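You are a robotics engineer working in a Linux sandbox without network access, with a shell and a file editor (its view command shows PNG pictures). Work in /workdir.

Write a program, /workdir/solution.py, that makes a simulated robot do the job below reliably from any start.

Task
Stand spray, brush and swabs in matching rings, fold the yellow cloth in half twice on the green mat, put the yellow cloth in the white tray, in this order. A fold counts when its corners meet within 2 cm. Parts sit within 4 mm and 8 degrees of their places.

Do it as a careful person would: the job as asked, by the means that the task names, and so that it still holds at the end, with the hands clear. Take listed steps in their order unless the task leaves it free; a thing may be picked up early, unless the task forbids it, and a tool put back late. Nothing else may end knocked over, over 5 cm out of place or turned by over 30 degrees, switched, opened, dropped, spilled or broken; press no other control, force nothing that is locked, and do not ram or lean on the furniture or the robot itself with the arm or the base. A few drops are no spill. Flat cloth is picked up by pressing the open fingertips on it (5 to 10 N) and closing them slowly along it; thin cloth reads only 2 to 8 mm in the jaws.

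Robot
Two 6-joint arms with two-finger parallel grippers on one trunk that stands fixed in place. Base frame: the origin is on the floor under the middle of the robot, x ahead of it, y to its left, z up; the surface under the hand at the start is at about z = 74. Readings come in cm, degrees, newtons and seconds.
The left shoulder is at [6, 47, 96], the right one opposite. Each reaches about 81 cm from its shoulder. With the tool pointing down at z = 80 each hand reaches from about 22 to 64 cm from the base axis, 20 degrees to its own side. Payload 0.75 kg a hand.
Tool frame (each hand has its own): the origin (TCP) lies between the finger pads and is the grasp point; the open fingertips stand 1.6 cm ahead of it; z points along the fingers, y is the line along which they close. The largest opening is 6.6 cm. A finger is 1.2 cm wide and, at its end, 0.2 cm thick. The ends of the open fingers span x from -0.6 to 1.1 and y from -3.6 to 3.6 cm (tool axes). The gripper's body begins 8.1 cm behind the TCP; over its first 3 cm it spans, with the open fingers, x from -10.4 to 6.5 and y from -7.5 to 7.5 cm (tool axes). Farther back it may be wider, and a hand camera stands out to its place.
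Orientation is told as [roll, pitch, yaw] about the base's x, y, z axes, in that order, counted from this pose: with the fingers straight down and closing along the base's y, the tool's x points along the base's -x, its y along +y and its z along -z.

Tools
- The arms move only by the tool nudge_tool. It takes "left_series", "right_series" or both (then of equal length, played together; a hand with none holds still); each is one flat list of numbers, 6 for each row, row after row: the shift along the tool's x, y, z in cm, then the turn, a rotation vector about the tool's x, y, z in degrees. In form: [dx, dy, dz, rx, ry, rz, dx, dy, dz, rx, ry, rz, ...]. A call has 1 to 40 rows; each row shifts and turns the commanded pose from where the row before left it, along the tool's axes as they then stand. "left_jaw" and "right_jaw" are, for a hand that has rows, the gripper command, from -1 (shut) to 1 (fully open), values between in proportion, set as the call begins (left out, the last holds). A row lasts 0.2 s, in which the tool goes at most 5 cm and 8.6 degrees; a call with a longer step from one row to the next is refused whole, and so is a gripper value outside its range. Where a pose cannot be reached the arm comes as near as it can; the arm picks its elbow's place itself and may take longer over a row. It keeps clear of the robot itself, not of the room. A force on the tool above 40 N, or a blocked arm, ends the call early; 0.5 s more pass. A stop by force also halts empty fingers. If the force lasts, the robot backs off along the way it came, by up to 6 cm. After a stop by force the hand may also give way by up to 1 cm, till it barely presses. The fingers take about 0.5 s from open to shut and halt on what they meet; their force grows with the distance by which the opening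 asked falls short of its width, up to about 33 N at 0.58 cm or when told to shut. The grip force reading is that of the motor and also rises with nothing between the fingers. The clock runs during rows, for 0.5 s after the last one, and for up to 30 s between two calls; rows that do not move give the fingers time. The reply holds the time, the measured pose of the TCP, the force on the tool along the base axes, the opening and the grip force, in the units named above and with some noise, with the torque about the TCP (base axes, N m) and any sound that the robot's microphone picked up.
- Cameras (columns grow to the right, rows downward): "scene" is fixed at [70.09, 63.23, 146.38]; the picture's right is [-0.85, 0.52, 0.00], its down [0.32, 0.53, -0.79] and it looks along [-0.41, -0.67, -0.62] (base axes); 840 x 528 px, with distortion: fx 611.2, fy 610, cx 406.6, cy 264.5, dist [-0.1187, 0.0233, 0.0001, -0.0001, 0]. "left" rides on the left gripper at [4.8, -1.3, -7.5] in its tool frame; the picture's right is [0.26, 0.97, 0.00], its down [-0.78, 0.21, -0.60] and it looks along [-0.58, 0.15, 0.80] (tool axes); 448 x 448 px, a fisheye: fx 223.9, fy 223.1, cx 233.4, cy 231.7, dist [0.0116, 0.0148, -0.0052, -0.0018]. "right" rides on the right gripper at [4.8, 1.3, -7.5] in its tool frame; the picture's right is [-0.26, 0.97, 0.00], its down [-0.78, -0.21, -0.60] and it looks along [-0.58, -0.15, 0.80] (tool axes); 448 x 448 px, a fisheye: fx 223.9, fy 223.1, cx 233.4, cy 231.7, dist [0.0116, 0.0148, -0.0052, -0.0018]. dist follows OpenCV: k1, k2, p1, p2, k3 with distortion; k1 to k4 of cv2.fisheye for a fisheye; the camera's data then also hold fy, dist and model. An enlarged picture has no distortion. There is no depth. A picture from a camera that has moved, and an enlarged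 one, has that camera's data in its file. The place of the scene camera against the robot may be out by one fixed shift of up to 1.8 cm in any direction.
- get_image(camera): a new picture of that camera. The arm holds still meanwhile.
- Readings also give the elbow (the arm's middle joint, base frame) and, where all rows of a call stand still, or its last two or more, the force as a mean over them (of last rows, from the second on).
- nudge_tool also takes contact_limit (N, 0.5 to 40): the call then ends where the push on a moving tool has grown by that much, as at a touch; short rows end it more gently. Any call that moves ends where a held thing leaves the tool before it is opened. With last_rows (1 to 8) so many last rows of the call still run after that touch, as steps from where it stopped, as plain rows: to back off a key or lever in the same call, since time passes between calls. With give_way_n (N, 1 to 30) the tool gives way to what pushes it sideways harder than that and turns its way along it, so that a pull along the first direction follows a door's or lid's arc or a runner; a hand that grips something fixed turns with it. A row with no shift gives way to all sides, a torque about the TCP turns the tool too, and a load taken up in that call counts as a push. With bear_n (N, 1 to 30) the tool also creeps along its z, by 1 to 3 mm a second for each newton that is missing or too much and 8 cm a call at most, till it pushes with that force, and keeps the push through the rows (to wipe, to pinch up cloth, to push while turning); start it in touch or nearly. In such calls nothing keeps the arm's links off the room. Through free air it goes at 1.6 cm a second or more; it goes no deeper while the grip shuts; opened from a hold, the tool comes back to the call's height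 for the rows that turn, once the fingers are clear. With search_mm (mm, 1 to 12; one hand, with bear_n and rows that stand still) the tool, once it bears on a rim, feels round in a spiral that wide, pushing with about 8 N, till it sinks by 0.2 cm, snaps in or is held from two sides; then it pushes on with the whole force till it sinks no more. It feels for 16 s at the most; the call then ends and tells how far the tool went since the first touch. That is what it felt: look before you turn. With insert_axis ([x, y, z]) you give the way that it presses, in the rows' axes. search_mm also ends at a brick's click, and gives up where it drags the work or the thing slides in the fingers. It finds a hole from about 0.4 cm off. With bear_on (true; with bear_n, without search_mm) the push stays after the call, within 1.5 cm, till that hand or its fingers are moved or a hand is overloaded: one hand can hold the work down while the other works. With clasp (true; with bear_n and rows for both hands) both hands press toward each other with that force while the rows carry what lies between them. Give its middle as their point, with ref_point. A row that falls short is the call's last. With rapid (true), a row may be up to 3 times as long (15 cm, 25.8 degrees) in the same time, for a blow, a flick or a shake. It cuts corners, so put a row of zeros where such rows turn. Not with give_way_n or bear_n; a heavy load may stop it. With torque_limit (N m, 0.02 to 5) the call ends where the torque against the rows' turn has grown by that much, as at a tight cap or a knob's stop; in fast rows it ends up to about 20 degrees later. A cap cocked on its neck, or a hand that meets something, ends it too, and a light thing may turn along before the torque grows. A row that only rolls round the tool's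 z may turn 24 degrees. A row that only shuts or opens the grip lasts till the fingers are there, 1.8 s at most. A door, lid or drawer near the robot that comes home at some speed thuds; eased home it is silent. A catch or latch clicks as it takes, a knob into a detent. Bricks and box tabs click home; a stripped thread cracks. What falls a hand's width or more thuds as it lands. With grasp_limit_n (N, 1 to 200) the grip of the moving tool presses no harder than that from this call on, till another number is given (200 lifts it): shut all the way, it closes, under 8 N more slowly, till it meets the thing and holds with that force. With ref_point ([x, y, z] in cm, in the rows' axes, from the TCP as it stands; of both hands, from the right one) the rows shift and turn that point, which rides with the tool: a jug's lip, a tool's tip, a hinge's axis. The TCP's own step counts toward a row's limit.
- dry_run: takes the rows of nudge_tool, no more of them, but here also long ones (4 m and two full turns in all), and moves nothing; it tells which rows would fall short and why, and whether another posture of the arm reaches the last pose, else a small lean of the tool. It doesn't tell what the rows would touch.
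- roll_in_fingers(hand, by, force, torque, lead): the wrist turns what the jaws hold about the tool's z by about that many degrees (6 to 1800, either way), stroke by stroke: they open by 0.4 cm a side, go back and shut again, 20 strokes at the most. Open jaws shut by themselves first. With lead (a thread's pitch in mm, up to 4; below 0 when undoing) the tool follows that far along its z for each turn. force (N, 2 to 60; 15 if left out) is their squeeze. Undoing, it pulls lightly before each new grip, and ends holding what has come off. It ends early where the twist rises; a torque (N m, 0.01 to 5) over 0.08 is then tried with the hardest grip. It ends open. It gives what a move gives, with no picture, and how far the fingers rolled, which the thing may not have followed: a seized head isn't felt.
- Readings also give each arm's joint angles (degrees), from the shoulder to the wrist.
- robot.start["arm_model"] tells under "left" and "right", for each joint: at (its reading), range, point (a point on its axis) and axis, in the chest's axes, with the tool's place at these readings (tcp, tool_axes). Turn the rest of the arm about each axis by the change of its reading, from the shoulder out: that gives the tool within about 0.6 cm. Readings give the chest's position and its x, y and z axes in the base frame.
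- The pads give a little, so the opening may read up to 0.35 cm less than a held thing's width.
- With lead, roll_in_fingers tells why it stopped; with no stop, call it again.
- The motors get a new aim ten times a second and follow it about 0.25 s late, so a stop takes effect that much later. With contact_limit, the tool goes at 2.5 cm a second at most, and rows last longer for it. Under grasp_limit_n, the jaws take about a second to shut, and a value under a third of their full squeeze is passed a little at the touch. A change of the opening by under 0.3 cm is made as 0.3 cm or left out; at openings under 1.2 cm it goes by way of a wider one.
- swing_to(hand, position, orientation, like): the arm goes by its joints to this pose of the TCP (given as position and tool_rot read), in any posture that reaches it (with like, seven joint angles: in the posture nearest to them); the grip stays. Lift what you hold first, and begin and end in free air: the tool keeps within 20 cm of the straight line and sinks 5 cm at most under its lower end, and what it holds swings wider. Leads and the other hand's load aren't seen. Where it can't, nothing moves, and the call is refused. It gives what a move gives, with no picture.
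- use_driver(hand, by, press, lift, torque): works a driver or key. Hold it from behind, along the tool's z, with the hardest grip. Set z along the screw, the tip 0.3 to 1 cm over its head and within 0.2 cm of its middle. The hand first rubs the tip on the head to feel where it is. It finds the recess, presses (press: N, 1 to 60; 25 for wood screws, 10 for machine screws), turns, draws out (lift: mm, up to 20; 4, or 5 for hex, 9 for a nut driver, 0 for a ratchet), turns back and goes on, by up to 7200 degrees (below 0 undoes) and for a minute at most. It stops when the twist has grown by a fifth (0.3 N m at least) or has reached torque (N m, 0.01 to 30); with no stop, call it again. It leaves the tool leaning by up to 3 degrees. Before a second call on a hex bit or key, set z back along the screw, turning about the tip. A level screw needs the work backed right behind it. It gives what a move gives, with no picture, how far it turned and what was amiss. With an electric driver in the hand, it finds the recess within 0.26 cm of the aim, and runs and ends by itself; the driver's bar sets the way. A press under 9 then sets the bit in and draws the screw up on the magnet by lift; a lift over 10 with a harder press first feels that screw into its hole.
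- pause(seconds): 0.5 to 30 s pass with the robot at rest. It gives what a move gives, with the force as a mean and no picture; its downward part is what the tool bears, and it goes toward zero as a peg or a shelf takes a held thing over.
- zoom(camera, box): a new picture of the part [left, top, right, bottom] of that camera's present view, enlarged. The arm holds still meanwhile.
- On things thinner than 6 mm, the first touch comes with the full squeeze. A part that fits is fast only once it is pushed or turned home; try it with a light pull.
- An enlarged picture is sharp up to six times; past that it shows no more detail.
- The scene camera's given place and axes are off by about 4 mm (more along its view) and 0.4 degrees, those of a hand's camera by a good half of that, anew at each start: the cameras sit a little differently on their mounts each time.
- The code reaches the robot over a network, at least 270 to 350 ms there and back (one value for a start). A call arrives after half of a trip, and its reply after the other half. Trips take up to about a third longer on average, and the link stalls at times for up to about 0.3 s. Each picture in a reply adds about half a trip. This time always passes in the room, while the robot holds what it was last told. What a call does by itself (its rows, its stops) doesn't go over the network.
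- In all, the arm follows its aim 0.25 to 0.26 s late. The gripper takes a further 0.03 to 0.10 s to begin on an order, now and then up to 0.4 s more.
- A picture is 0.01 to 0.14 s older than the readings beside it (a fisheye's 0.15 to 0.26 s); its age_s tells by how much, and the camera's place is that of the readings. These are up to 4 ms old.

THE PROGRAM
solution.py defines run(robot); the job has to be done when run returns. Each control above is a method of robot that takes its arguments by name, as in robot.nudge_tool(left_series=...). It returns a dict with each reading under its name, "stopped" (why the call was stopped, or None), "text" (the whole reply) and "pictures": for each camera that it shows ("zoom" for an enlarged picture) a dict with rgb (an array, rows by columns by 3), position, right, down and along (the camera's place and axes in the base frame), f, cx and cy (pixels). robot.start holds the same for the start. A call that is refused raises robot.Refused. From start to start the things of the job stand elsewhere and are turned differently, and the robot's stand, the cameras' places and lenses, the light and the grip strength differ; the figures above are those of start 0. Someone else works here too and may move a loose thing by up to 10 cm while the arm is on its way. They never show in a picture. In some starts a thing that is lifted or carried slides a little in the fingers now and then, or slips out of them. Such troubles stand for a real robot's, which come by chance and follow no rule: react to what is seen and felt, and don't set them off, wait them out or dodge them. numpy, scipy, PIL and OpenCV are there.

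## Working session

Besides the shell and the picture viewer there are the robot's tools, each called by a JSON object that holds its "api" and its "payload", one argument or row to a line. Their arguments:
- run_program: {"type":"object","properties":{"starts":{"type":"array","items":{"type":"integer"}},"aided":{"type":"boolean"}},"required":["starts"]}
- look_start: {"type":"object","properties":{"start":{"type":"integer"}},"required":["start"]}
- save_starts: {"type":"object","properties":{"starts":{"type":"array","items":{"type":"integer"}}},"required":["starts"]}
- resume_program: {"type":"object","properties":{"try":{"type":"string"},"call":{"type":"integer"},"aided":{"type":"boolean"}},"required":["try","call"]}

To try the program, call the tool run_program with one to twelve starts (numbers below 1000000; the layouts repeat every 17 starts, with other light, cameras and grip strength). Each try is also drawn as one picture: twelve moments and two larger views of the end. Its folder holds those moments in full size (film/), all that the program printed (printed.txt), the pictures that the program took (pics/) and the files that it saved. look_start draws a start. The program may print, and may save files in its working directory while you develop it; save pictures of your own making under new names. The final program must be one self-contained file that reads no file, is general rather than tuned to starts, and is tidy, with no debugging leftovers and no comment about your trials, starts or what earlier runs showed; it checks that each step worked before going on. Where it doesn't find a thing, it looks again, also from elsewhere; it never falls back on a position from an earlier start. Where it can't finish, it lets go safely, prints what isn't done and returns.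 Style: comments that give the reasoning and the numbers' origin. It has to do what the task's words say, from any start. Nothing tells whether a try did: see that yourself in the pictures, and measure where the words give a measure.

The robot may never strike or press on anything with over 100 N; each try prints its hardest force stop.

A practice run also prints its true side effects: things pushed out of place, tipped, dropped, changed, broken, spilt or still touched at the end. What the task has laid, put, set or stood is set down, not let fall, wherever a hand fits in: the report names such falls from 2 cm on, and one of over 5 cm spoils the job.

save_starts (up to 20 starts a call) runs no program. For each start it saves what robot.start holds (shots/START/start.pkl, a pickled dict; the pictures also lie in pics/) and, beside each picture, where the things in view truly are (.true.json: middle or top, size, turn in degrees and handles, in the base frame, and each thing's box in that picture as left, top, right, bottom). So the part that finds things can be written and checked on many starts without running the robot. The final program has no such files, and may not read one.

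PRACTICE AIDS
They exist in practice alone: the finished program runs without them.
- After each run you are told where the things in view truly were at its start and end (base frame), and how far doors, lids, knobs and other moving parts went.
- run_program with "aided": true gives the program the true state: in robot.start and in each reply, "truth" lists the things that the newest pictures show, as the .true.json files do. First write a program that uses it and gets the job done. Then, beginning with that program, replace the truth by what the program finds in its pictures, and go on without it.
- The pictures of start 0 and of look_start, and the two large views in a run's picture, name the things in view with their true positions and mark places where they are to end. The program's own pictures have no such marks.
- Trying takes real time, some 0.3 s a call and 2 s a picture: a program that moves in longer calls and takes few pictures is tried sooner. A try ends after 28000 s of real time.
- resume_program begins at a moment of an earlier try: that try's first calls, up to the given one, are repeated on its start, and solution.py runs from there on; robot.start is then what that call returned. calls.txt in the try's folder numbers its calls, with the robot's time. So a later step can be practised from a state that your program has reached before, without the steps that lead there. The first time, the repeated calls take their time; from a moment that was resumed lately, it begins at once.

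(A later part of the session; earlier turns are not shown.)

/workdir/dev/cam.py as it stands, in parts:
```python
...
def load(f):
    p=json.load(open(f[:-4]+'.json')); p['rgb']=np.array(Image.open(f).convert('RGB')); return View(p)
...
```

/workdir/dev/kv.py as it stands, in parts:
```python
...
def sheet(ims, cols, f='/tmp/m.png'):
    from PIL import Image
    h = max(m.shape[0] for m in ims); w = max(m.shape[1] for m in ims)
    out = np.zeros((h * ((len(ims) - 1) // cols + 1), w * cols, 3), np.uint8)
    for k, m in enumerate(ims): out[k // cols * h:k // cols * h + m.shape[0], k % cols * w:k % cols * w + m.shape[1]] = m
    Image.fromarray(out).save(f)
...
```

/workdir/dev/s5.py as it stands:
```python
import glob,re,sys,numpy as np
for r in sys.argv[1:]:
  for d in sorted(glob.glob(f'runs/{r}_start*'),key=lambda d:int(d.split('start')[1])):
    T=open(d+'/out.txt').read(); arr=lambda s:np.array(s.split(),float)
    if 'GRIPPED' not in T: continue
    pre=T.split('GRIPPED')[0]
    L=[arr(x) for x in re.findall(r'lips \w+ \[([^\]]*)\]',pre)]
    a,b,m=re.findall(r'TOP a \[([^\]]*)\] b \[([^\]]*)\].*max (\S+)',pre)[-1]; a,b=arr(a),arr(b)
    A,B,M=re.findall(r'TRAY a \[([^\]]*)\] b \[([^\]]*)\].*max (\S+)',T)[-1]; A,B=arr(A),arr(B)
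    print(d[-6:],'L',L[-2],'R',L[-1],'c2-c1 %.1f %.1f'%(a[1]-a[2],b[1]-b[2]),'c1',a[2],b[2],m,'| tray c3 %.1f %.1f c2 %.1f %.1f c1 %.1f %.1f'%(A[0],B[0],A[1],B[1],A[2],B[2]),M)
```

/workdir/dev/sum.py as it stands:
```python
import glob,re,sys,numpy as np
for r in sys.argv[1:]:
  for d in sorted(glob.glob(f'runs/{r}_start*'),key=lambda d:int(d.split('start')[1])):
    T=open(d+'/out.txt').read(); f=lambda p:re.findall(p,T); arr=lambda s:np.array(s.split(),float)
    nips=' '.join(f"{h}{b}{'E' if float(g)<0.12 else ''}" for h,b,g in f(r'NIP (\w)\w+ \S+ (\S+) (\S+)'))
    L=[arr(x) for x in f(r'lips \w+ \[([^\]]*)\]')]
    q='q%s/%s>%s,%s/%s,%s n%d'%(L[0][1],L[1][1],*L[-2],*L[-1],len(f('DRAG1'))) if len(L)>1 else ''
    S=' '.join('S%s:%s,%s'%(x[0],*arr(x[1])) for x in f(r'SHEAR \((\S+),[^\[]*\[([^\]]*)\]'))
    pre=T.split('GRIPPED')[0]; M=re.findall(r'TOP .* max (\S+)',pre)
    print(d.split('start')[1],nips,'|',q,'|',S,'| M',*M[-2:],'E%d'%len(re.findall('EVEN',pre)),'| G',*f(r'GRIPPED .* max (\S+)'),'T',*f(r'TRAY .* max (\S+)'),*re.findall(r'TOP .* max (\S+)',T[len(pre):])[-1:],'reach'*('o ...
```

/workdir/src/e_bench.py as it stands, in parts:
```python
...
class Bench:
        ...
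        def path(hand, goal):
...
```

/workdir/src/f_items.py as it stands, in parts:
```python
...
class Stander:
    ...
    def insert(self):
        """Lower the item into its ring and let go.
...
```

```bash
cd /workdir; python3 dev/sum.py 070; python3 dev/s5.py 070; grep -vE "locate" runs/070_start100033/out.txt | head -70 | cut -c1-190
```

```text
100027 l0.09 r0.16 | q-4.5/-2.5>-0.4,0.1/0.2,0.1 n1 | S1.8:-0.0,-0.1 | M 1.5 1.4 E1 | G 1.2 T 1.3   the yellow cloth was not found
100028 l0.07 r-0.03 | q-2.7/-2.7>-0.2,-0.3/0.1,0.2 n1 | S1.8:0.0,-0.3 | M 1.2 1.1 E1 | G 1.1 T 1.2 1.2  
100029 l0.19 r0.21 | q-2.7/-2.6>-0.3,-0.1/0.1,0.2 n1 | S1.8:-0.0,-0.2 | M 1.0 1.0 E1 | G 0.9 T 1.0 1.0  
100030 l-0.16 r-0.08 | q-2.6/-2.5>-0.2,-0.3/0.1,0.3 n1 | S1.8:0.0,0.0 | M 1.2 1.2 E1 | G 1.5 T 1.4 1.4  
100031 l-0.03 r0.03 | q-2.7/-2.5>-0.4,-0.3/-0.2,-0.1 n1 | S1.8:-0.0,-0.2 | M 1.2 1.2 E1 | G 1.3 T 1.3 1.3  
100032 l0.01 r0.15 | q-2.7/-2.7>-0.2,-0.4/0.1,0.2 n1 | S1.8:0.0,0.0 | M 1.3 1.2 E1 | G 1.3 T 1.1 1.1  
100033 l0.05 r-0.07 | q-2.8/-2.8>-0.2,-0.2/0.1,0.3 n1 | S1.8:-0.1,-0.4 | M 1.8 1.7 E1 | G 1.7 T 1.5 1.5  
100034 l-0.09 r-0.18 | q-2.5/-2.5>-0.1,-0.5/0.1,0.1 n1 | S1.8:0.0,0.0 | M 1.2 1.2 E1 | G 1.2 T 1.1 1.1  
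100035 l0.05 r0.18 | q-2.7/-2.5>-0.4,-0.2/-0.2,-0.0 n1 | S1.8:0.1,-0.1 | M 1.6 1.4 E1 | G 1.7 T 2.0 2.0  
100036 l0.09 r0.08 | q-2.8/-2.7>-0.1,-0.3/0.1,0.1 n1 | S1.8:0.0,0.0 | M 1.4 1.3 E1 | G 1.5 T 1.7 1.7  
100037 l0.03 r0.17 | q-2.6/-2.6>-0.1,-0.1/0.0,0.1 n1 | S1.8:-0.0,-0.1 | M 1.9 1.4 E1 | G 1.6 T 1.7 1.7  
100038 l0.01 r-0.21 | q-2.6/-2.5>-0.2,-0.0/0.1,0.0 n1 | S1.8:0.0,0.0 | M 3.0 1.4 E1 | G 1.4 T 1.6 1.6  
100027 L [-0.4  0.1] R [0.2 0.1] c2-c1 1.3 -0.4 c1 -0.2 -0.3 1.4 | tray c3 -0.3 -1.2 c2 0.4 -0.5 c1 -0.8 -0.1 1.3
100028 L [-0.2 -0.3] R [0.1 0.2] c2-c1 1.0 0.2 c1 -0.6 -0.0 1.1 | tray c3 -0.2 -0.9 c2 0.1 0.2 c1 -0.6 0.2 1.2
100029 L [-0.3 -0.1] R [0.1 0.2] c2-c1 0.8 0.1 c1 -0.6 -0.1 1.0 | tray c3 0.0 -0.8 c2 0.2 0.1 c1 -0.4 0.1 1.0
100030 L [-0.2 -0.3] R [0.1 0.3] c2-c1 1.0 0.1 c1 -0.8 0.4 1.2 | tray c3 -0.2 -0.6 c2 -0.2 0.2 c1 -1.1 0.4 1.4
100031 L [-0.4 -0.3] R [-0.2 -0.1] c2-c1 1.2 -0.3 c1 -0.8 0.1 1.2 | tray c3 -0.1 -0.7 c2 -0.0 -0.2 c1 -1.1 0.1 1.3
100032 L [-0.2 -0.4] R [0.1 0.2] c2-c1 1.0 -0.1 c1 -1.0 -0.0 1.2 | tray c3 -0.1 -0.6 c2 0.2 0.1 c1 -0.7 0.3 1.1
100033 L [-0.2 -0.2] R [0.1 0.3] c2-c1 0.8 0.2 c1 -1.0 0.1 1.7 | tray c3 0.3 -1.0 c2 -0.0 0.4 c1 -0.5 0.3 1.5
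100034 L [-0.1 -0.5] R [0.1 0.1] c2-c1 1.0 -0.2 c1 -0.9 -0.1 1.2 | tray c3 -0.0 -0.7 c2 -0.0 -0.1 c1 -0.7 0.1 1.1
100035 L [-0.4 -0.2] R [-0.2 -0. ] c2-c1 1.3 -0.2 c1 -1.0 0.3 1.4 | tray c3 -0.0 -0.8 c2 0.1 0.7 c1 -1.1 0.9 2.0
100036 L [-0.1 -0.3] R [0.1 0.1] c2-c1 1.1 -0.3 c1 -0.8 0.4 1.3 | tray c3 0.0 -0.6 c2 0.1 0.1 c1 -1.0 0.7 1.7
100037 L [-0.1 -0.1] R [0.  0.1] c2-c1 0.7 0.1 c1 -0.5 0.6 1.4 | tray c3 -0.0 -0.7 c2 0.0 0.9 c1 -0.5 0.9 1.7
100038 L [-0.2 -0. ] R [0.1 0. ] c2-c1 1.0 -0.1 c1 0.3 0.0 1.4 | tray c3 -0.3 -0.7 c2 1.1 0.0 c1 -0.1 0.2 1.6
#4 t=5 survey [319, 297] [-0.57 -0.29  0.1   0.89 -0.44 -0.73 -0.3   0.04 -0.  ] [ 0.12  0.46  0.13 -0.75 -1.19 -2.07  0.08  0.03 -0.16]
#4 t=5 mat [47.22 -1.93 74.2 ] 0.0 [-0.42 -0.16  0.18] [ 0.42  0.16 -0.63]
#6 t=8 tray marks 25 25 137 0.8970610058157938
#9 t=12 tray 5 [ 51.86 -35.13] 0.3 0.8 hand 0.09 [-0.6 -0.2] ([41.8, -35.0, 75.7], 0)
#9 t=12 found spray [ 72.68 -23.94  74.04] 2 0.96 ([72.9, -24.1, 79.6], 0)
#9 t=12 found brush [ 60.47 -28.1   73.74] 2 1.0 ([60.4, -28.3, 78.2], 0)
#9 t=12 found swabs [ 61.9  -41.66  73.73] 2 1.0 ([61.7, -41.7, 78.0], 0)
#9 t=12 plan spray [ 1.7 19.1 37.   1.1  3.7]
#11 t=18 see spray [ 72.93 -23.92  73.29] 0.88 ([72.9, -24.1, 79.6], 0)
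#13 t=21 see spray [ 72.84 -23.95  73.39] 1.0 ([72.9, -24.1, 79.6], 0)
#15 t=23 see spray [ 72.63 -24.03  73.61] 1.0 ([72.9, -24.1, 79.6], 0)
#16 t=25 gripped r [ 72.59 -24.09  79.85] [  0.2 -37.1  18.8] gap 3.08 lag [ 0.19 -0.08  0.57] F [-6.9, -2.6, 2.9]
#16 t=25 carry 11.5 -3 room 2.9
#18 t=30   fits [0.42 0.26 0.45] 3
#20 t=32   fits [0.37 0.43 0.45 0.52 0.41 0.37] 60
#20 t=32 RAISED
#21 t=32   fits [0.8  0.69] 2
#21 t=32 held spray 0.8 change [2.08 0.05 2.94] [ 0.04  0.53 -0.03] ([51.8, -28.9, 88.1], 1)
#22 t=32 tray 1 [ 51.78 -34.71] 0.4 0.8 hand 0.09 [ 0.2 -0.5] ([41.8, -35.0, 75.7], 0)
#23 t=32   ring [ 51.74 -28.11  74.4 ] [0.01 0.01 0.04] 0.99
#25 t=37 tray 1 [ 51.74 -34.78] 0.5 0.82 hand 0.04 [-0.1 -0.1] ([41.8, -35.0, 75.7], 0)
#26 t=37   ring [ 51.69 -28.18  74.4 ] [ 0.02 -0.    0.02] 0.93
#27 t=41 ENTER spray [0. 0.] [0.01 0.04 2.31] [1.5, 0.6, 1.7]
#29 t=44 HOME [ 0.05  0.03 -0.01] [-0.9, 0.7, 3.9]
#34 t=53 tray marks 25 25 78 0.6603696068848376
#34 t=53 tray 30 [ 51.65 -34.97] 0.2 0.57 hand -0.01 [0.4 1. ] ([41.8, -35.0, 75.7], 0)
#34 t=53 RESULT spray 0.87 ([52.0, -28.6, 80.0], 0) ([41.8, -35.0, 75.7], 0)
#37 t=59 tray 1 [ 51.91 -35.09] 0.2 0.79 hand -0.08 [-0.2 -0.5] ([41.8, -35.0, 75.7], 0)
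#37 t=59 found swabs [ 61.96 -41.63  73.73] 2 1.0 ([61.7, -41.7, 78.0], 0)
#39 t=64 tray marks 25 5 0 0.0
#39 t=64 tray 15 [ 51.77 -35.3 ] -0.1 0.64 hand -0.12 [0.5 0.4] ([41.8, -35.0, 75.7], 0)
#39 t=64 RESULT brush 0.33 ([65.9, -34.4, 75.1], 90) ([41.8, -35.0, 75.7], 0)
#42 t=69 tray 1 [ 51.86 -35.49] 0.8 0.74 hand 0.07 [-1.7 -0.3] ([41.8, -35.0, 75.7], 0)
#42 t=69 found swabs [ 61.93 -41.97  73.84] 2 1.0 ([61.7, -41.7, 78.0], 0)
#42 t=69 plan swabs [ 3.3  5.1 25.   1.1  4.5]
#44 t=74 see swabs [ 61.84 -41.84  73.49] 1.0 ([61.7, -41.7, 78.0], 0)
#46 t=77 see swabs [ 61.75 -41.73  73.57] 1.0 ([61.7, -41.7, 78.0], 0)
#48 t=79 see swabs [ 61.66 -41.71  73.68] 1.0 ([61.7, -41.7, 78.0], 0)
#49 t=81 gripped r [ 61.69 -41.6   79.37] [  0.5 -25.2   4.9] gap 2.69 lag [0.13 0.13 0.05] F [-6.1, 0.6, 1.0]
#49 t=81 carry 7.0 42 room 2.5
#51 t=84   fits [0.92] 1
#52 t=84   fits [0.97] 1
#52 t=84 held swabs 0.97 change [ 0.11  0.17 -0.19] [-0.12  0.75  0.07] ([51.6, -41.4, 85.0], 0)
#53 t=84 tray 1 [ 51.85 -35.48] 0.0 0.82 hand 0.05 [1.6 0.3] ([41.8, -35.0, 75.7], 0)
#54 t=84   ring [ 51.85 -41.68  74.4 ] [-0.    0.03  0.06] 0.95
#56 t=88 tray 1 [ 51.87 -35.49] 0.1 0.84 hand 0.04 [-0.2 -0.1] ([41.8, -35.0, 75.7], 0)
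#57 t=88   ring [ 51.88 -41.69  74.4 ] [-0.01  0.03  0.05] 0.89
#58 t=92 ENTER swabs [0. 0.] [-0.15 -0.05  2.24] [1.4, 0.4, 2.5]
#60 t=95 HOME [-0.09 -0.06 -0.12] [-0.2, -1.2, 5.6]
#65 t=104 tray marks 25 0 0 0.0
#65 t=104 tray 15 [ 51.8  -35.13] 0.3 0.53 hand 0.02 [-0.9  0.4] ([41.8, -35.0, 75.7], 0)
#65 t=104 RESULT swabs 0.8 ([51.9, -41.4, 78.4], 0) ([41.8, -35.0, 75.7], 0)
#69 t=109 SEE 1 [33.13 32.54] [48.07 -3.18] 8.9
#69 t=109   stance left 1.3 27.9 0
#69 t=109   stance right 1.3 2.7 0
#72 t=116   stance left 1.3 28.5 0
#72 t=116   stance right 1.3 3.0 0
#74 t=122   touch left 0 [0.04 0.1  0.22] [-7.0, 6.3, 11.0]
#74 t=122   touch right 0 [-0.08  0.05 -0.82] [-6.7, -5.1, 12.2]
#78 t=135 NIP left 4.4 0.05 0.27
#78 t=135 NIP right 4.4 -0.07 0.23
#81 t=147 LAID [0.27, 0.23]
#87 t=156 SEE 2 [17.59 31.86] [35.52 -1.73] -0.8
#91 t=160   lips left [-0.9 -2.8] [ 0.4  2.7  1.2 -3.2]
#95 t=164   lips right [-0.8 -2.8] [-0.   2.8  2.1 -3.3]
#95 t=164 DRAG1 l[0.9 2.9] r[0.9 2.8]
#95 t=164   stroke left 0 0 29.9
#95 t=164   stroke right 0 0 8.9
#100 t=175   touch left 0 [0.02 0.12 0.08] [-1.6, 2.5, 6.9]
#100 t=175   touch right 0 [ 0.09 -0.06 -0.54] [-2.7, -5.0, 10.0]
```

View /workdir/runs/070_start100033/film.png

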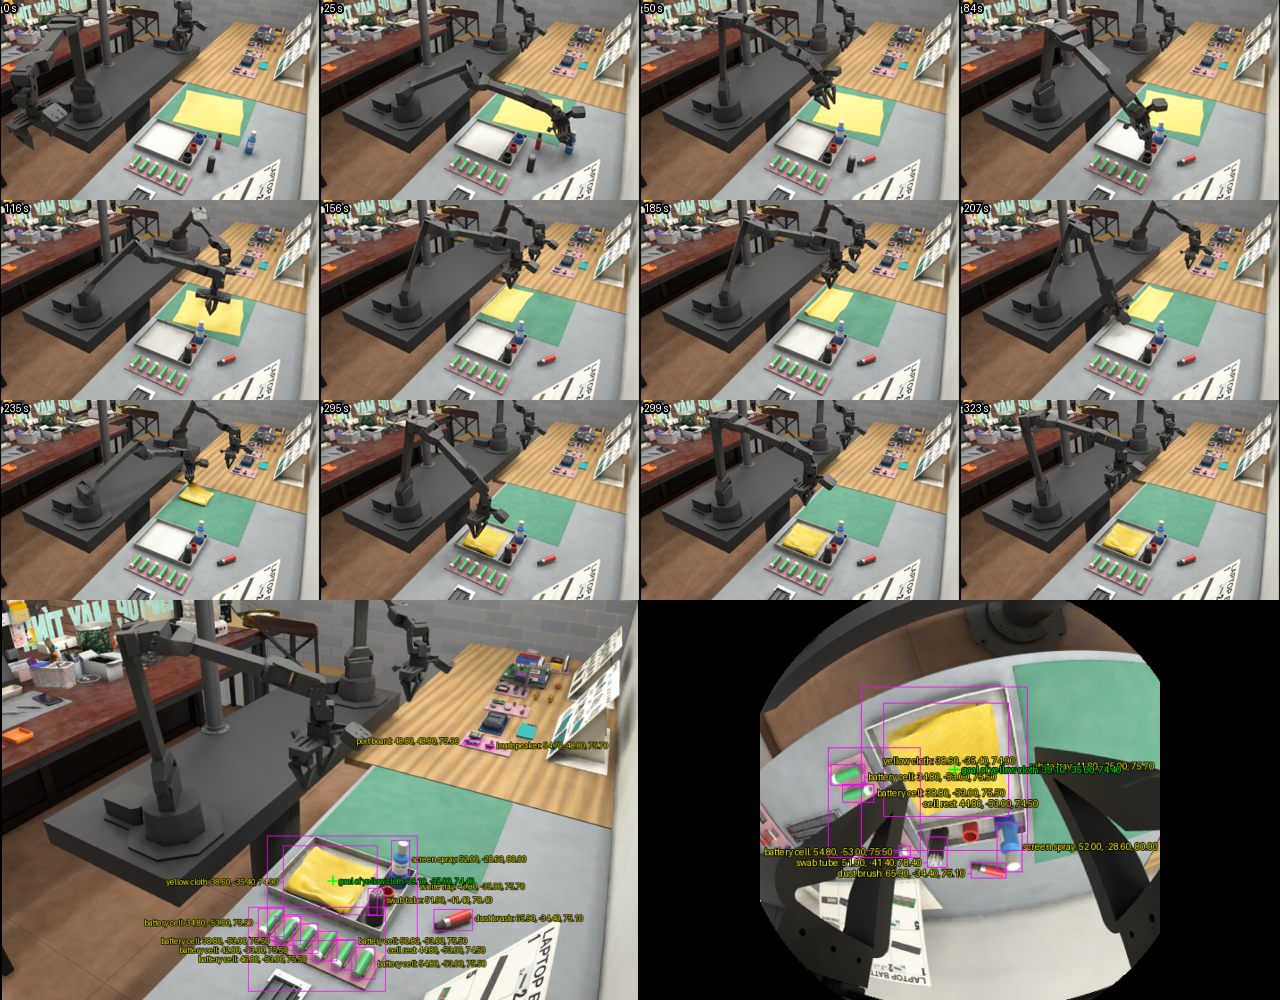

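```bash
cd /workdir; cat src/f_items.py
```

```text
# ---------------------------------------------------------------- standing an item in its ring

PAD = np.array([0.0, 0.0, 0.6])   # the middle of the pads' flat ends, in the tool frame
CAMERA = np.array([4.8, 1.3, -7.5])   # the right hand's, in the tool frame
SQUEEZE = 25                      # newtons: firm, and under the full 33 that could dent a thin tube


class Stander:
    """Takes one item with the right hand and stands it in its ring."""

    def __init__(self, bench, item):
        self.bench, self.rig, self.hand, self.item = bench, bench.rig, bench.right, item
        self.held = None     # foot and axis in the tool frame
        self.origin = None   # where its foot stood
        self.tried = []      # the yaws of earlier grips

    def run(self):
        for _ in range(6):
            if not self.find() or (self.pick() and self.insert() and self.is_home()):
                self.bench.filled.append(self.item)
                return
            self.put_back()
        raise Trouble(f"the {self.item.name} could not be stood in the ring")

    def find(self):
        """Look for the item. Returns False if it turns out to stand in its ring."""
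        for views in self.bench.overviews(self.bench.beyond_tray()):
            if self.bench.see_tray(views):
                self.bench.see_items(views)
                if self.item in self.bench.places:
                    return True
                if self.is_home():
                    return False
        raise Trouble(f"the {self.item.name} or the tray was not found")

    def grip_pose(self, foot, axes):
        return foot + UP * self.item.grip - axes @ PAD, axes

    def plan_grip(self, foot):
        """The axes and opening that leave most room round the upright item, and a free view of it.

        The tool leans 25 degrees or more in the plane of its pads: that gives reach, keeps the pads along
        the item, lifts the housing over its top and shows its foot to the camera.
        """
        hand, others, radial = self.hand, self.bench.obstacles(self.item), bearing(foot - self.hand.shoulder)
        best, near = (-np.inf,), cKDTree(others)
        for yaw in radial + np.arange(-70, 71, 7):
            for lean in range(25, 55, 3):
                pose = self.grip_pose(foot, tool_axes(yaw, lean))
                if not (hand.reaches(pose) and hand.reaches(raised(pose, 8))):
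                    continue
                sight = near.query(np.linspace(pose[0] + pose[1] @ CAMERA, foot, 20))[0].min()
                repeats = sum(abs(yaw - earlier) < 15 for earlier in self.tried)
                liking = 0.4 * min(sight, 1.5) - 0.5 * repeats - 0.004 * abs(yaw - radial) - 0.015 * lean
                for play in (1.1, 0.8, 0.5):
                    opening = 2 * (self.item.radius + play)
                    room = min(clearance(p, opening, others) for p in (pose, backed(pose, 2), backed(pose, 5)))
                    mark = liking + min(room, 1.2) + 3 * min(room - 0.7, 0) + 0.6 * play   # the hand is 0.5 cm unsure
                    if mark > best[0]:
                        best = mark, yaw, pose[1], opening
                        P_ = np.round([room, yaw, lean, play, sight], 1)  # dbg
        if len(best) == 1:
            raise Trouble(f"the {self.item.name} is out of reach")
        P('plan', self.item.name, P_)  # dbg
        self.tried.append(best[1])
        return best[2:]

    def pick(self):
        """Close in on the item with a fresh look before each step, since it may have been moved."""
        hand, rig, item = self.hand, self.rig, self.item
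        foot = self.bench.places[item][0]
        axes, opening = self.plan_grip(foot)
        self.bench.travel({hand: backed(self.grip_pose(foot, axes), 9)}, jaws={hand: opening})
        for back, reach in ((3.0, 1.2), (0.0, 0.6), (0.0, 0.6)):
            view = rig.look(hand)
            for solid in self.bench.solids(item):
                if length((solid.mean(0) - view.eye)[:2]) < length((foot - view.eye)[:2]):   # it stands in front
                    view.block(solid, margin=0.02 * view.f[0])
            foot, _, fit = fit_item([view], item, foot, UP, (0.8, 0.8, 0.4), 0.5, reach)
            P('see', item.name, foot, round(fit, 2), TRUE(NAMES[item.name]))  # dbg
            if fit < GOOD_FIT:
                return self.withdraw(opening)
            pose = backed(self.grip_pose(foot, axes), back)
            if length(pose[0] - hand.pose[0]) > 1:
                rig.move({hand: [pose]}, step=1.5, hold=1)
            elif length(pose[0] - hand.pose[0]) > 0.4:
                # A short step gets lost in the joints' friction; coming down anew lands within 1 mm.
                rig.move({hand: [backed(pose, 2), pose]}, step=1.0, hold=1)
        self.held, self.origin = self.in_hand(foot, UP), at_height(foot, TABLE)
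        rig.stay([hand], 4, jaws={hand: 0}, grasp_limit_n=SQUEEZE)
        SHOW('gripped', hand)  # dbg
        # The pads give, so the opening reads up to 0.35 cm under the item's width.
        return -0.5 < hand.opening - 2 * item.radius < 0.3 or self.withdraw(opening)

    def holding(self):
        """Also if it has slid down to its narrow top."""
        return self.held is not None and self.hand.opening > 1.0

    def withdraw(self, opening):
        """Open and back out along the fingers, the way they came. Returns False, for a step that failed."""
        self.rig.stay([self.hand], 4, jaws={self.hand: opening})
        pose, self.held = self.hand.pose, None
        self.rig.move({self.hand: [raised(backed(pose, 2), 1), raised(backed(pose, 8), 2)]}, step=1.2)
        return False

    def in_hand(self, foot, axis):
        point, axes = self.hand.pose
        return (foot - point) @ axes, axis @ axes

    def in_world(self, pose=None):
        point, axes = pose or self.hand.pose
        return point + axes @ self.held[0], axes @ self.held[1]

    def see_held(self):
        """Measure how the item sits in the fingers now; it may have slid or turned in them."""
        def best_fit(view, foot, axis, moves, reach):
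            """It can only slide along itself and turn in the plane of the pads; the camera may sit 0.6 cm aside.

            Gloss and a label can feign a lean of some degrees, so a turn must fit clearly better to count.
            """
            fits, closing = [], hand.pose[1][:, 1]
            for turned, slid, aside in moves:
                leant = turn(closing * (turned or 0)) @ axis
                guess = foot + axis * item.grip - leant * (item.grip + slid) + closing * aside
                *place, fit = fit_item([view], item, guess, leant, [0.4] * 3, 0.3 if turned is None else 5, reach)
                fits.append((fit - 0.15 * (turned is not None), place))
                if fits[-1][0] > 0.8:
                    break
            P('  fits', np.round([f[0] for f in fits[:6]], 2), len(fits))  # dbg
            return max(fits, key=lambda marked: marked[0])

        hand, item, view = self.hand, self.item, self.rig.look(self.hand)
        fit, (foot, axis) = best_fit(view, *self.in_world(), product([None], [0], (0, 0.4, -0.4)), 0.8)
        if fit < 0.8:
            # Its ring has its colour, and can hide its foot or pass for it. From higher up the two show apart.
            self.rig.move({hand: [raised(hand.pose, max(TABLE + 12 - self.in_world()[0][2], 0))]}, hold=2)
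            view = self.rig.look(hand)
            view.block(tube(self.bench.tray.ring(item), UP, item.rim + 0.4, 0, RING_HEIGHT))
            moves = product((None, 0, -10, 10, -20, 20), (0, 1, -1, 2, 3), (0.3, -0.3))
            fit, (foot, axis) = best_fit(view, *self.in_world(), moves, 0.8)
            P('RAISED')  # dbg
        close = self.rig.enlarge(hand, view, [foot, foot + axis * item.grip], item.radius + 0.4)
        fit, (foot, axis) = best_fit(close, foot, axis, product((None, 0), [0], [0]), 0.4)
        new = self.in_hand(foot, axis); P('held', item.name, round(fit, 2), 'change', new[0] - self.held[0], np.degrees(new[1] - self.held[1]), TRUE(NAMES[item.name]))  # dbg
        if fit > GOOD_FIT:
            self.held = self.in_hand(foot, axis)

    def upright_pose(self, foot, yaw):
        """The pose, at about that yaw, in which the held item stands upright with its foot at a place."""
        axes = tool_axes(yaw, np.degrees(np.arctan2(-self.held[1][0], -self.held[1][2])))
        axes = turn_between(axes @ self.held[1], UP) @ axes
        return foot - axes @ self.held[0], axes

    def plan_release(self, foot):
        """The yaw that leaves most room to stand the held item at a place, open the fingers and leave."""
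        hand, item = self.hand, self.item
        others, radial = self.bench.obstacles(item), bearing(foot - hand.shoulder)
        others = others[length((others - foot)[:, :2]) > item.rim + 0.1]

        LOG.room = {}  # dbg
        def mark(yaw):
            pose = self.upright_pose(foot, yaw)
            if not (hand.reaches(pose) and hand.reaches(raised(pose, 9))):
                return -np.inf
            room = min(clearance(p, 2 * item.radius + 1.4, others) for p in (pose, raised(pose, 3), backed(pose, 3)))
            LOG.room[round(yaw)] = round(room, 1)  # dbg
            return min(room, 2.5) - 0.01 * abs(yaw - radial)

        return max(radial + np.arange(-70, 71, 5), key=mark)

    def carry(self, place):
        """Bring the item over a place, no higher than the things on the way ask for. Tells if it is still held."""
        hand, item = self.hand, self.item
        self.yaw, others = self.plan_release(place), self.bench.obstacles(item)
        near = cKDTree(np.r_[others, others + UP * 2])   # it may slide 2 cm down in the fingers on the way
        for height in np.arange(7, 16.1, 1.5):
            start = raised(hand.pose, TABLE + height - self.in_world()[0][2])
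            end = self.upright_pose(at_height(place, TABLE + height), self.yaw)
            way = [blend(start, end, share) for share in np.linspace(0, 1, 15)]
            if all(clearance(pose, hand.opening, others) > 1.5
                   and near.query(item.surface(*self.in_world(pose)))[0].min() > 1.2 for pose in way):
                break
        P('carry', height, round(self.yaw), 'room', LOG.room.get(round(self.yaw)))  # dbg
        self.rig.move({hand: [start, end]}, step=1.8, hold=1)
        return self.holding()

    def put_back(self):
        """Stand the item where it was taken from, if it is still in the fingers."""
        if self.holding() and self.carry(self.origin):
            P('PUT BACK')  # dbg
            self.see_held()
            self.lower(self.origin, [1.5], 0.8)
            self.rig.stay([self.hand], 10, bear_n=3, insert_axis=(-UP @ self.hand.pose[1]).tolist())
            self.rig.ease([self.hand])
            self.withdraw(2 * self.item.radius + 1.4)

    def see_ring(self):
        """The foot of the held item's ring, or None. The whole tray places it within 1 mm, a close look finer."""
        def unblocked(view):
            view.block(self.item.surface(*self.in_world()), margin=0.01 * view.f[0])
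            return view

        views = [unblocked(self.rig.look(self.hand))]
        if not self.bench.see_tray(views):
            return None
        ring = self.bench.tray.ring(self.item)
        close = self.rig.enlarge(self.hand, views[0], [ring, ring + UP * RING_HEIGHT], self.item.rim + 0.6)
        x, fit = fit_edges([unblocked(close)], lambda x, view: self.item.ring_outline(ring + x, view.eye),
                           (0.15, 0.15, 0.05), 0.3)
        P('  ring', ring, x, round(fit, 2))  # dbg
        return ring + x if fit > GOOD_FIT else ring

    def lower(self, foot, heights, step, **options):
        """Take the upright item's foot through some heights over a place; returns how far it stays above."""
        self.rig.move({self.hand: [self.upright_pose(foot + UP * h, self.yaw) for h in heights]},
                      step=step, hold=1, **options)
        return self.in_world()[0][2] - foot[2] - heights[-1]

    def insert(self):
        """Lower the item into its ring and let go.

        The ring leaves 0.75 mm of play, and the bevel of the item's foot finds it from 2 mm off. The hand's
        camera sees both, so its own error drops out. A foot that lands on the rim stays behind its aim; it
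        is lifted, measured again and tried beside.
        """
        bench, item = self.bench, self.item
        self.carry(bench.tray.ring(item))
        for offset in [np.zeros(3)] * 2 + [heading(angle) * 0.17 for angle in (0, 180, 90, 270, 45, 225)]:
            if not self.holding():
                return False
            self.see_held()
            ring = self.see_ring()
            if ring is None:
                # The tray has been moved: look from higher up, and go there.
                self.lower(self.in_world()[0], [TABLE + 13.5 - self.in_world()[0][2]], 1.8)
                if bench.see_tray([self.rig.look(self.hand), self.rig.look()]):
                    self.carry(bench.tray.ring(item))
                continue
            self.lower(ring + offset, [max(self.in_world()[0][2] - ring[2], RING_HEIGHT + 2), RING_HEIGHT + 1.2], 0.8)
            ring = self.see_ring()
            if ring is None:
                continue
            behind = self.lower(ring + offset, [RING_HEIGHT + 0.7, RING_HEIGHT - 0.7], 0.25, pressing=True)
            P('ENTER', item.name, offset[:2], self.in_world()[0] - ring, LOG.calls[-1]['right']['F'])  # dbg
            if behind < 0.45 and self.lower(ring, [1.2], 0.4, pressing=True) < 0.6:
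                # If it sits high in the fingers, these stop over the rim and it slides down the last millimetres.
                tips = self.hand.pose[0] + finger_corners(self.hand.opening, 1) @ self.hand.pose[1].T
                lowest = max(RING_HEIGHT + 0.15 + self.in_world()[0][2] - tips[:, 2].min(), -0.2)
                behind = self.lower(ring, [lowest], 0.4, pressing=True)
                P('HOME', self.in_world()[0] - ring, LOG.calls[-1]['right']['F'])  # dbg
                if behind + lowest < 1.2:
                    self.rig.ease([self.hand])
                    self.withdraw(2 * item.radius + 1.4)
                    return True
            self.lower(ring, [RING_HEIGHT + 2.4], 0.6)
        return False

    def is_home(self):
        """Whether the item shows over its ring. From 30 degrees above the table, the ring can't pass for it."""
        bench, hand, item = self.bench, self.hand, self.item
        ring, (colour, height) = bench.tray.ring(item), item.telltale
        yaw = bearing(ring - hand.shoulder)
        bench.travel({hand: (at_height(ring, TABLE + 12) - heading(yaw) * 14, tool_axes(yaw, 20))},
                     jaws={hand: FULL_OPENING})
        views = [bench.locate(hand)]
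        bench.see_tray(views)
        # A patch on its front, wide enough for what is left of the hand's error.
        front = bench.tray.ring(item) - heading(yaw) * item.radius + UP * height
        patch = np.array([front + heading(yaw + 90) * side + UP * rise
                          for side in np.linspace(-1, 1, 5) for rise in (-0.5, 0, 0.5)])
        share = coloured(views, colour, patch).mean()
        P('RESULT', self.item.name, round(share, 2), TRUE(NAMES[self.item.name]), TRUE('white tray'))  # dbg
        return share > 0.15   # an item in its ring fills 0.3 of it and more
```

```bash
cd /workdir; python3 - <<'E'
import pickle,numpy as np
L=pickle.load(open(f'/workdir/runs/070_start100033/log.pkl','rb'))
for c in L['calls']:
    if 15<=c['n']<=32: print(c['n'],round(c['clock'],1),c['right']['read'][0].round(1),c['right']['gap'],c['right']['F'],c['stopped'],c['opt'])
E
grep -h "held" runs/0[4-7][0-9]_*/out.txt | python3 -c "
import sys,re,numpy as np
v=[np.array(re.search(r'change \[([^\]]*)\]',l)[1].split(),float) for l in sys.stdin if 'change' in l]
v=np.array(v);s=np.sort(np.hypot(v[:,0],v[:,2]));print(len(v),s[-12:].round(2))"; ls runs/070_start100033/pics | head -30; sed -n 1,185p src/d_solids.py
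```

```text
16 24.9 [ 72.3 -24.4  80.2] 3.08 [-6.9, -2.6, 2.9] None {'grasp_limit_n': 25, 'right_jaw': -1.0}
17 29.8 [ 51.4 -29.1  91.4] 1.87 [6.1, 2.5, -2.0] None {}
19 31.7 [ 51.2 -29.1  92.4] 1.87 [1.3, 0.3, -3.6] None {}
24 36.6 [ 51.5 -28.8  88.9] 1.87 [0.7, 0.3, 1.7] None {}
27 40.6 [ 51.4 -28.8  86.7] 1.87 [1.5, 0.6, 1.7] None {}
28 42.3 [ 51.4 -28.9  85.7] 1.87 [1.2, 1.2, 1.8] None {}
29 44.1 [ 51.5 -28.9  84.4] 1.87 [-0.9, 0.7, 3.9] None {}
30 45.3 [ 51.5 -28.9  84.5] 1.87 [1.3, 1.6, 1.1] None {}
31 47.1 [ 51.5 -28.9  84.4] 4.56 [0.0, -0.5, 0.6] None {'right_jaw': 0.3939393939393938}
32 49.7 [ 46.5 -28.7  92.6] 4.56 [4.0, 2.4, -1.7] None {}
225 [0.47 0.49 0.51 0.59 0.64 0.65 1.84 1.92 2.13 2.2  2.63 3.6 ]
000_left.json
000_left.png
000_right.json
000_right.png
000_scene.json
000_scene.png
001_scene.json
001_scene.png
003_left.json
003_left.png
004_right.json
004_right.png
007_scene.json
007_scene.png
009_right.json
009_right.png
010_scene.json
010_scene.png
013_right.json
013_right.png
015_right.json
015_right.png
017_right.json
017_right.png
021_right.json
021_right.png
024_right.json
024_right.png
025_zoom.json
025_zoom.png
# ---------------------------------------------------------------- round things and their rings

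class Item:
    """A round thing that goes into the ring of its colour. All sizes are measured on the things."""

    def __init__(self, name, colour, radius, body, crown, height, grip, slot, telltale):
        self.name, self.colour = name, colour
        self.radius, self.body = radius, body       # the coloured cylinder
        self.crown, self.height = crown, height     # radius and top of the cap, bristles or swab heads
        self.grip = grip                            # where the fingers take it, from its foot
        self.slot = slot                            # its ring's place, left of the middle ring
        self.telltale = telltale                    # colour and height of a part that shows well over the ring
        self.bore, self.rim = radius + 0.075, radius + 0.405

    def outline(self, foot, axis, eye):
        """The edges of the coloured cylinder: (colour, points, outward normals)."""
        edge = limb(foot, axis, self.radius, eye)
        bevel = 0.15
        foot_seen = (eye - foot) @ axis < 0
        span = (edge, 360 - edge) if foot_seen else (-edge, edge)
        points, normals = arc(foot + axis * bevel, axis, self.radius - bevel, eye, *span, 18)
        return [(self.colour, *flanks(foot, axis, self.radius, 0.3, self.body - 0.3, eye, 16)),
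                (self.colour, points + bevel * normals, normals)]

    def outline_over_ring(self, foot, eye):
        return [(self.colour, *flanks(foot, UP, self.radius, RING_HEIGHT + 0.6, self.body - 0.2, eye, 12))]

    def ring_outline(self, foot, eye, filled=False):
        """The ring against the tray, and its lit top face against its shaded walls."""
        edge, top = limb(foot, UP, self.rim, eye), foot + UP * RING_HEIGHT
        near = [(self.colour, *flanks(foot, UP, self.rim, 0.3, RING_HEIGHT - 0.3, eye, 7)),
                (self.colour, *arc(foot, UP, self.rim, eye, -edge, edge, 16)),
                ("white", *arc(top, UP, self.rim, eye, -edge, edge, 16))]
        if filled:
            return near + self.outline_over_ring(foot, eye)
        bore, outward = arc(top, UP, self.bore, eye, 0, 350, 36)
        return near + [(self.colour, *arc(top, UP, self.rim, eye, edge, 360 - edge, 16)), ("white", bore, -outward)]

    def surface(self, foot, axis):
        return np.r_[tube(foot, axis, self.radius, 0, self.body), tube(foot, axis, self.crown, self.body, self.height)]


# The grip leaves the fingertips over the ring when the thing is home, and lies over its centre of mass.
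ITEMS = (Item("spray", "blue", 1.6, 7.8, 1.0, 11.2, 6.0, 6.6, ("blue", 7.2)),
         Item("brush", "red", 1.1, 5.3, 0.95, 8.5, 4.9, 0.0, ("black", 7.7)),
         Item("swabs", "black", 1.4, 6.7, 1.25, 8.0, 5.2, -6.2, ("black", 5.8)))
RING_HEIGHT = 3.0
TRAY_FLOOR, TRAY_RIM = TABLE + 0.4, TABLE + 2.4
TRAY_SIZE, WALL, WELL_SIZE = np.array([25.9, 20.6]), 0.33, 19.9
# From the tray's middle, along it and to its left: the middle ring, and the middle of the well for the cloth.
RING_FROM_MIDDLE, WELL_FROM_MIDDLE = np.array([10.1, -0.2, 0]), np.array([-2.7, 0, 0])


def limb(foot, axis, radius, eye):
    """The angle, from the side that faces the eye, at which a cylinder turns out of sight."""
    return np.degrees(np.arccos(min(radius / length(np.cross(eye - foot, axis)), 0.99)))


def spokes(axis, first, angles):
    angles = np.radians(angles)[:, None]
    return np.cos(angles) * first + np.sin(angles) * np.cross(axis, first)


def arc(middle, axis, radius, eye, start, end, count):
    """Points of a circle, with the outward normals of the planes in which the eye sees it there."""
    radial = spokes(axis, across(axis, eye - middle), np.linspace(start, end, count))
    points = middle + radius * radial
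    normals = unit(np.cross(np.cross(axis, radial), points - eye))
    return points, normals * np.sign((normals * radial).sum(1))[:, None]


def flanks(foot, axis, radius, low, high, eye, count):
    edge = limb(foot, axis, radius, eye)
    normals = np.repeat(spokes(axis, across(axis, eye - foot), [-edge, edge]), count, 0)
    return foot + radius * normals + np.tile(np.linspace(low, high, count), 2)[:, None] * axis, normals


def tube(foot, axis, radius, low, high):
    radial = spokes(axis, across(axis, np.array([0.48, 0.6, 0.64])), np.arange(0, 360, 30))
    levels = np.linspace(low, high, int((high - low) / 0.7) + 2)
    return (foot + radius * radial + levels[:, None, None] * axis).reshape(-1, 3)


# Weights on red, green and blue that make the step from a grey ground to each colour about 1, once it is
# divided by the brightness. "white" is for a lit face beside a shaded one.
TINTS = {"blue": np.array([-3.0, 0, 3.0]), "red": np.array([2.2, -2.2, 0]), "black": -np.ones(3), "white": np.ones(3)}


def brightness(colours):
    return colours.sum(-1) + 40   # the 40 keeps the grain of dark pixels down


def tint(colours, colour):
    return -np.log(brightness(colours)) if colour == "black" else colours @ TINTS[colour] / brightness(colours)


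def contrast(views, outline):
    """How well an outline that may be 3 mm off parts its colour from the ground: 0 to about 1."""
    total, count = 0.0, 10.0   # an outline that is hardly seen gets no high mark
    for view in views:
        for colour, points, normals in outline(view.eye):
            if colour != "white":
                inside, outside = view.colours(points - 0.35 * normals), view.colours(points + 0.35 * normals)
                step = tint(inside, colour) - tint(outside, colour)
                seen = view.shows(points + 0.35 * normals)
                total += np.clip(step / 0.5, -0.5, 1)[seen].sum()
                count += seen.sum()
    return total / count


def coloured(views, colour, points):
    """Which points show a colour in some view."""
    found = np.zeros(points.shape[:-1], bool)
    for view in views:
        colours = view.colours(points)
        if colour == "black":   # no hue to go by: it is what is much darker than most of the picture
            match = brightness(colours) < 0.58 * np.median(brightness(view.smooth[view.blocked == 0]))
        else:
            match = tint(colours, colour) > 0.5
        found |= match & view.shows(points)
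    return found


def table_grid(middle, half, step):
    steps = np.arange(-half, half + 1e-6, step)
    return at_height(middle, TABLE) + np.stack(np.meshgrid(steps, steps, [0.0]), -1).reshape(-1, 3)


def nearest_edges(view, colour, points, normals, reach):
    """How far along its normal each point's edge lies, whether there is one, and the picture's grain in cm."""
    pixel = length(points - view.eye).mean() / view.f[0]
    half, span = max(1.2 * pixel, reach / 8), max(reach, 2.5 * pixel)
    offsets = np.linspace(-span, span, 25)
    inside, outside = (view.colours(points[:, None] + (offsets + side * half)[:, None] * normals[:, None])
                       for side in (-1, 1))
    # From afar only a step toward the right colour counts. Close by, any sharp step does: gloss washes
    # the colour out at a cylinder's sides, and a thing in its ring has the same colour on both.
    steps = (inside - outside) @ TINTS[colour] if reach > 0.2 else 2.5 * length(inside - outside)
    steps /= brightness(inside.mean(1))[:, None]
    peak = np.argmax(steps * (1 - 0.35 * (offsets / span) ** 2), 1)
    height = steps[np.arange(len(points)), peak]
    mass = np.clip(steps - 0.6 * height[:, None], 0, None) + 1e-9
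    mass *= np.abs(offsets - offsets[peak][:, None]) < 1.5 * half
    return mass @ offsets / mass.sum(1), (height > 0.1) & (peak > 0) & (peak < 24), pixel


def fit_edges(views, outline, spread, reach=1.0):
    """Least squares fit of outline(x, view) to the edges in some views, from x = 0 give or take `spread`.

    Returns x and the share of the visible outline that then lies on an edge.
    """
    x, prior = np.zeros(len(spread)), np.diag(np.array(spread, float) ** -2)
    for limit in np.r_[np.geomspace(reach, 0.15, 5), 0.1, 0.1]:
        slopes, misses, weights, fits = [], [], [], []
        for view in views:
            varied = [outline(x + 1e-3 * step, view) for step in np.eye(len(x))]
            for part, (colour, points, normals) in enumerate(outline(x, view)):
                miss, found, pixel = nearest_edges(view, colour, points, normals, limit)
                seen = view.shows(points)
                noise = np.hypot(0.8 * pixel, 0.015)
                scale = max(limit / 4, noise)
                slopes.append(np.stack([((other[part][1] - points) * normals).sum(1) / 1e-3 for other in varied], 1))
                misses.append(miss)
                weights.append((found & seen) / (1 + (miss / scale) ** 2) ** 2 / noise ** 2)
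                fits.append((found & (np.abs(miss) < 1.5 * scale))[seen])
                LOG.edges(view, points, seen, found & (np.abs(miss) < 1.5 * scale), limit == reach and part == 0 and view is views[0])  # dbg
        slopes, misses, weights, fits = map(np.concatenate, (slopes, misses, weights, fits))
        x = x + np.linalg.solve(slopes.T * weights @ slopes + prior, slopes.T @ (weights * misses) - prior @ x)
    LOG.draw(slopes.T * weights @ slopes + prior)  # dbg
    return x, fits.sum() / max(len(fits), 20)


def fit_item(views, item, foot, axis, spread, lean, reach=1.0):
    """An item's foot and axis near a guess, and how well they fit. It leans about the place of the grip."""
    first = across(axis, np.array([0.48, 0.6, 0.64]))
    sideways = np.array([first, np.cross(axis, first)])

    def place(x):
        leant = unit(axis + np.radians(x[3:]) @ sideways)
        return foot + x[:3] + item.grip * (axis - leant), leant

    x, fit = fit_edges(views, lambda x, view: item.outline(*place(x), view.eye), [*spread, lean, lean], reach)
    return *place(x), fit
```

View /workdir/runs/070_start100027/film.png

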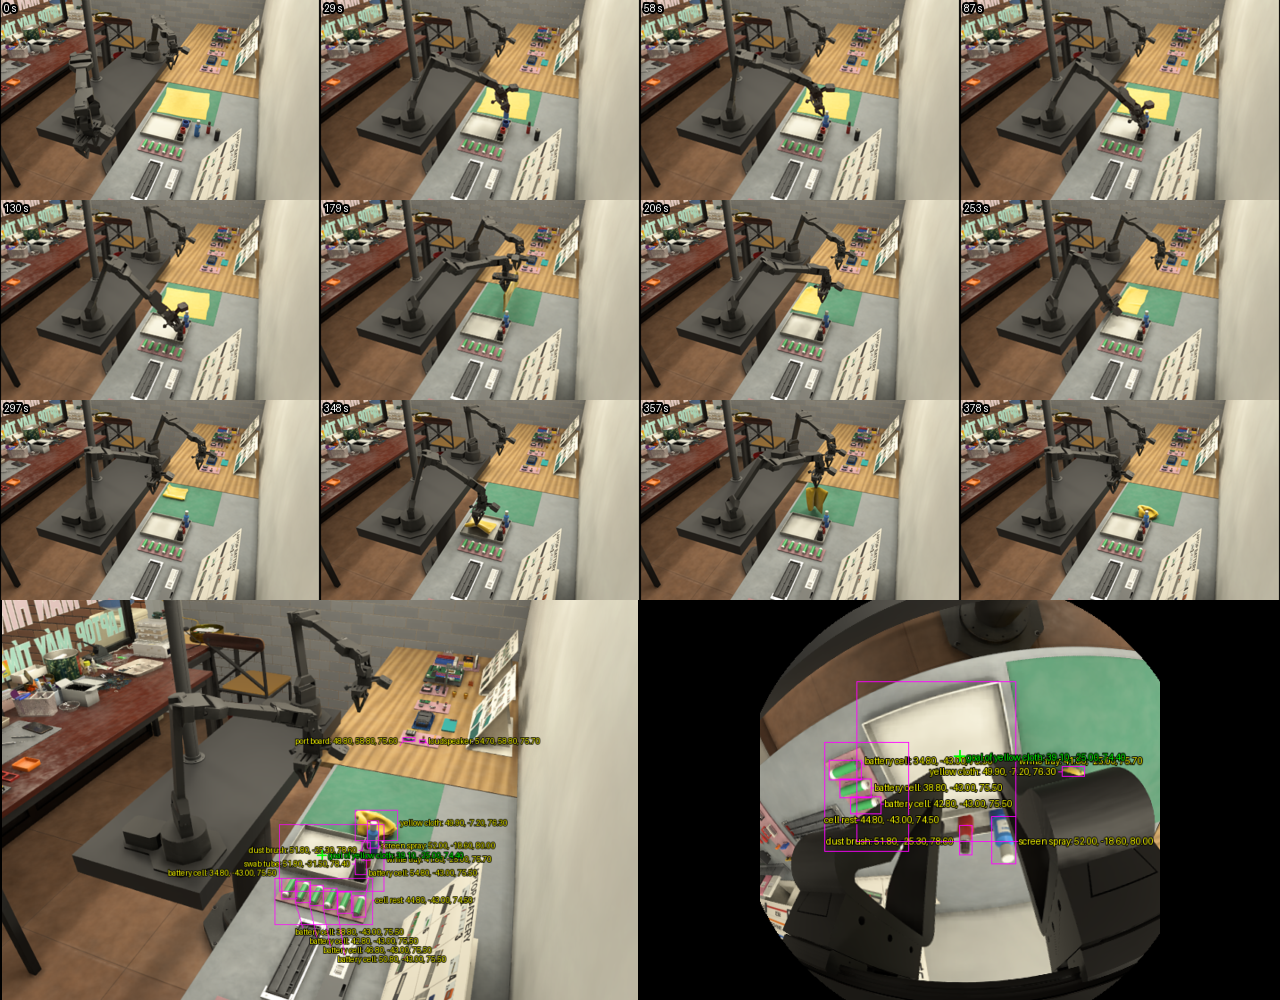

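```bash
cd /workdir; grep -A22 "EVEN" runs/070_start100027/out.txt | grep -v "locate" | cut -c1-200
```

```text
#169 t=295 EVEN [ 1.3 -0.6  1.3]
#173 t=300 SEE 4 [16.58 16.81] [35.96 15.24] 1.7
#177 t=308 tray marks 19 25 128 0.6081773610155843
#177 t=308 tray 16 [ 51.64 -25.47] -0.8 0.73 hand 0.21 [-0.4  1. ] ([41.8, -25.0, 75.7], 0)
#179 t=317   rim [-0.01  0.17]
#181 t=322   touch right 0 [0.17 0.25 0.38] [-2.5, -5.8, 5.9]
#184 t=327    text: stopped in row 2 (right hand): the held thing left the tool; the commanded pose is now the measured one ['stopped in row 2 (right hand): the held thing left the tool; the commanded
#187 t=331 PINCHED 0 0.67 d 1.5
#188 t=331 GRIPPED a [ 0.   0.5 -0.6] b [-0.8 -0.5 -0.1] z [0.4 0.5] max 1.2 c0 [43.6 22.8 74.3]
#193 t=348 TRAY a [-0.3  0.4 -0.8] b [-1.2 -0.5 -0.1] z [0.3 0.4] max 1.3 c0 [ 46.8 -19.8  74.5]
#193 t=348 well [-0.44 -1.52] top 82.2 tray moved [0.26 0.12]
#196 t=351 IN WELL [0.91 0.07]
```

```bash
cd /workdir; ls runs/070_start100027/pics/*.png | tail -12; python3 - <<'E'
import pickle,numpy as np,glob
L=pickle.load(open(f'/workdir/runs/070_start100027/log.pkl','rb'))
for c in L['calls']:
    if 180<=c['n']<=198: print(c['n'],round(c['clock'],1),c['right']['read'][0].round(1),c['right']['gap'],c['right']['F'],c['stopped'],{k:v for k,v in c['opt'].items() if 'jaw' in k})
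import sys; sys.path.insert(0,'dev')
from kv import *
from PIL import Image
fs=sorted(glob.glob('runs/070_start100027/pics/*.png'))[-7:-3]
sheet([np.array(Image.open(f).convert('RGB'))[:448,:640] for f in fs],2); print(fs)
E
```

```text
runs/070_start100027/pics/219_scene.png
runs/070_start100027/pics/221_right.png
runs/070_start100027/pics/222_scene.png
runs/070_start100027/pics/224_left.png
runs/070_start100027/pics/225_right.png
runs/070_start100027/pics/226_scene.png
runs/070_start100027/pics/228_left.png
runs/070_start100027/pics/229_right.png
runs/070_start100027/pics/230_scene.png
runs/070_start100027/pics/232_left.png
runs/070_start100027/pics/233_right.png
runs/070_start100027/pics/234_scene.png
180 320.2 [35.7  6.1 76.1] 3.3 [-4.6, -6.5, 4.2] None {'right_jaw': -0.011055083839182855}
181 322.5 [35.7  6.1 76.1] 3.3 [-2.5, -5.8, 5.9] None {}
182 323.8 [35.8  6.3 75.8] 2.58 [-5.4, -9.1, 7.4] None {'right_jaw': -0.223176295960395}
183 325.2 [35.9  6.6 75.6] 1.89 [-4.9, -9.6, 7.7] None {'right_jaw': -0.43529750808160717}
184 326.7 [35.7  7.  75.4] 1.13 [2.7, 2.4, -0.1] stopped in row 2 (right hand): the held thing left the tool; the commanded pose is now the measured one {'right_jaw': -0.6474187202028192}
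185 328.0 [35.8  7.  75.5] 0.76 [-2.4, -5.6, 3.7] None {'right_jaw': -1.0}
186 329.5 [35.8  7.1 75.5] 0.73 [-1.8, -5.7, 3.6] None {'right_jaw': -1.0}
187 330.6 [35.8  7.1 76.4] 0.67 [4.6, 5.3, -3.0] None {}
189 339.1 [ 39.1 -15.9  83. ] 0.34 [4.2, 5.4, -2.5] None {}
190 344.2 [ 38.9 -31.6  77.6] 0.36 [2.0, 2.3, 6.5] None {}
191 345.9 [ 38.7 -31.8  77.4] 1.55 [1.9, 1.4, 2.2] None {'right_jaw': -0.5151515151515151}
192 348.0 [ 38.7 -31.9  83.2] 1.55 [-0.2, -0.1, -3.4] None {}
194 351.3 [ 39.1 -25.5  94.3] 0.27 [-3.7, -2.0, -1.6] None {'right_jaw': -1.0}
197 355.3 [42.4 -7.7 94.2] 0.27 [-5.6, -8.0, -2.8] None {'left_jaw': -1.0, 'right_jaw': -1.0}
['runs/070_start100027/pics/226_scene.png', 'runs/070_start100027/pics/228_left.png', 'runs/070_start100027/pics/229_right.png', 'runs/070_start100027/pics/230_scene.png']
```

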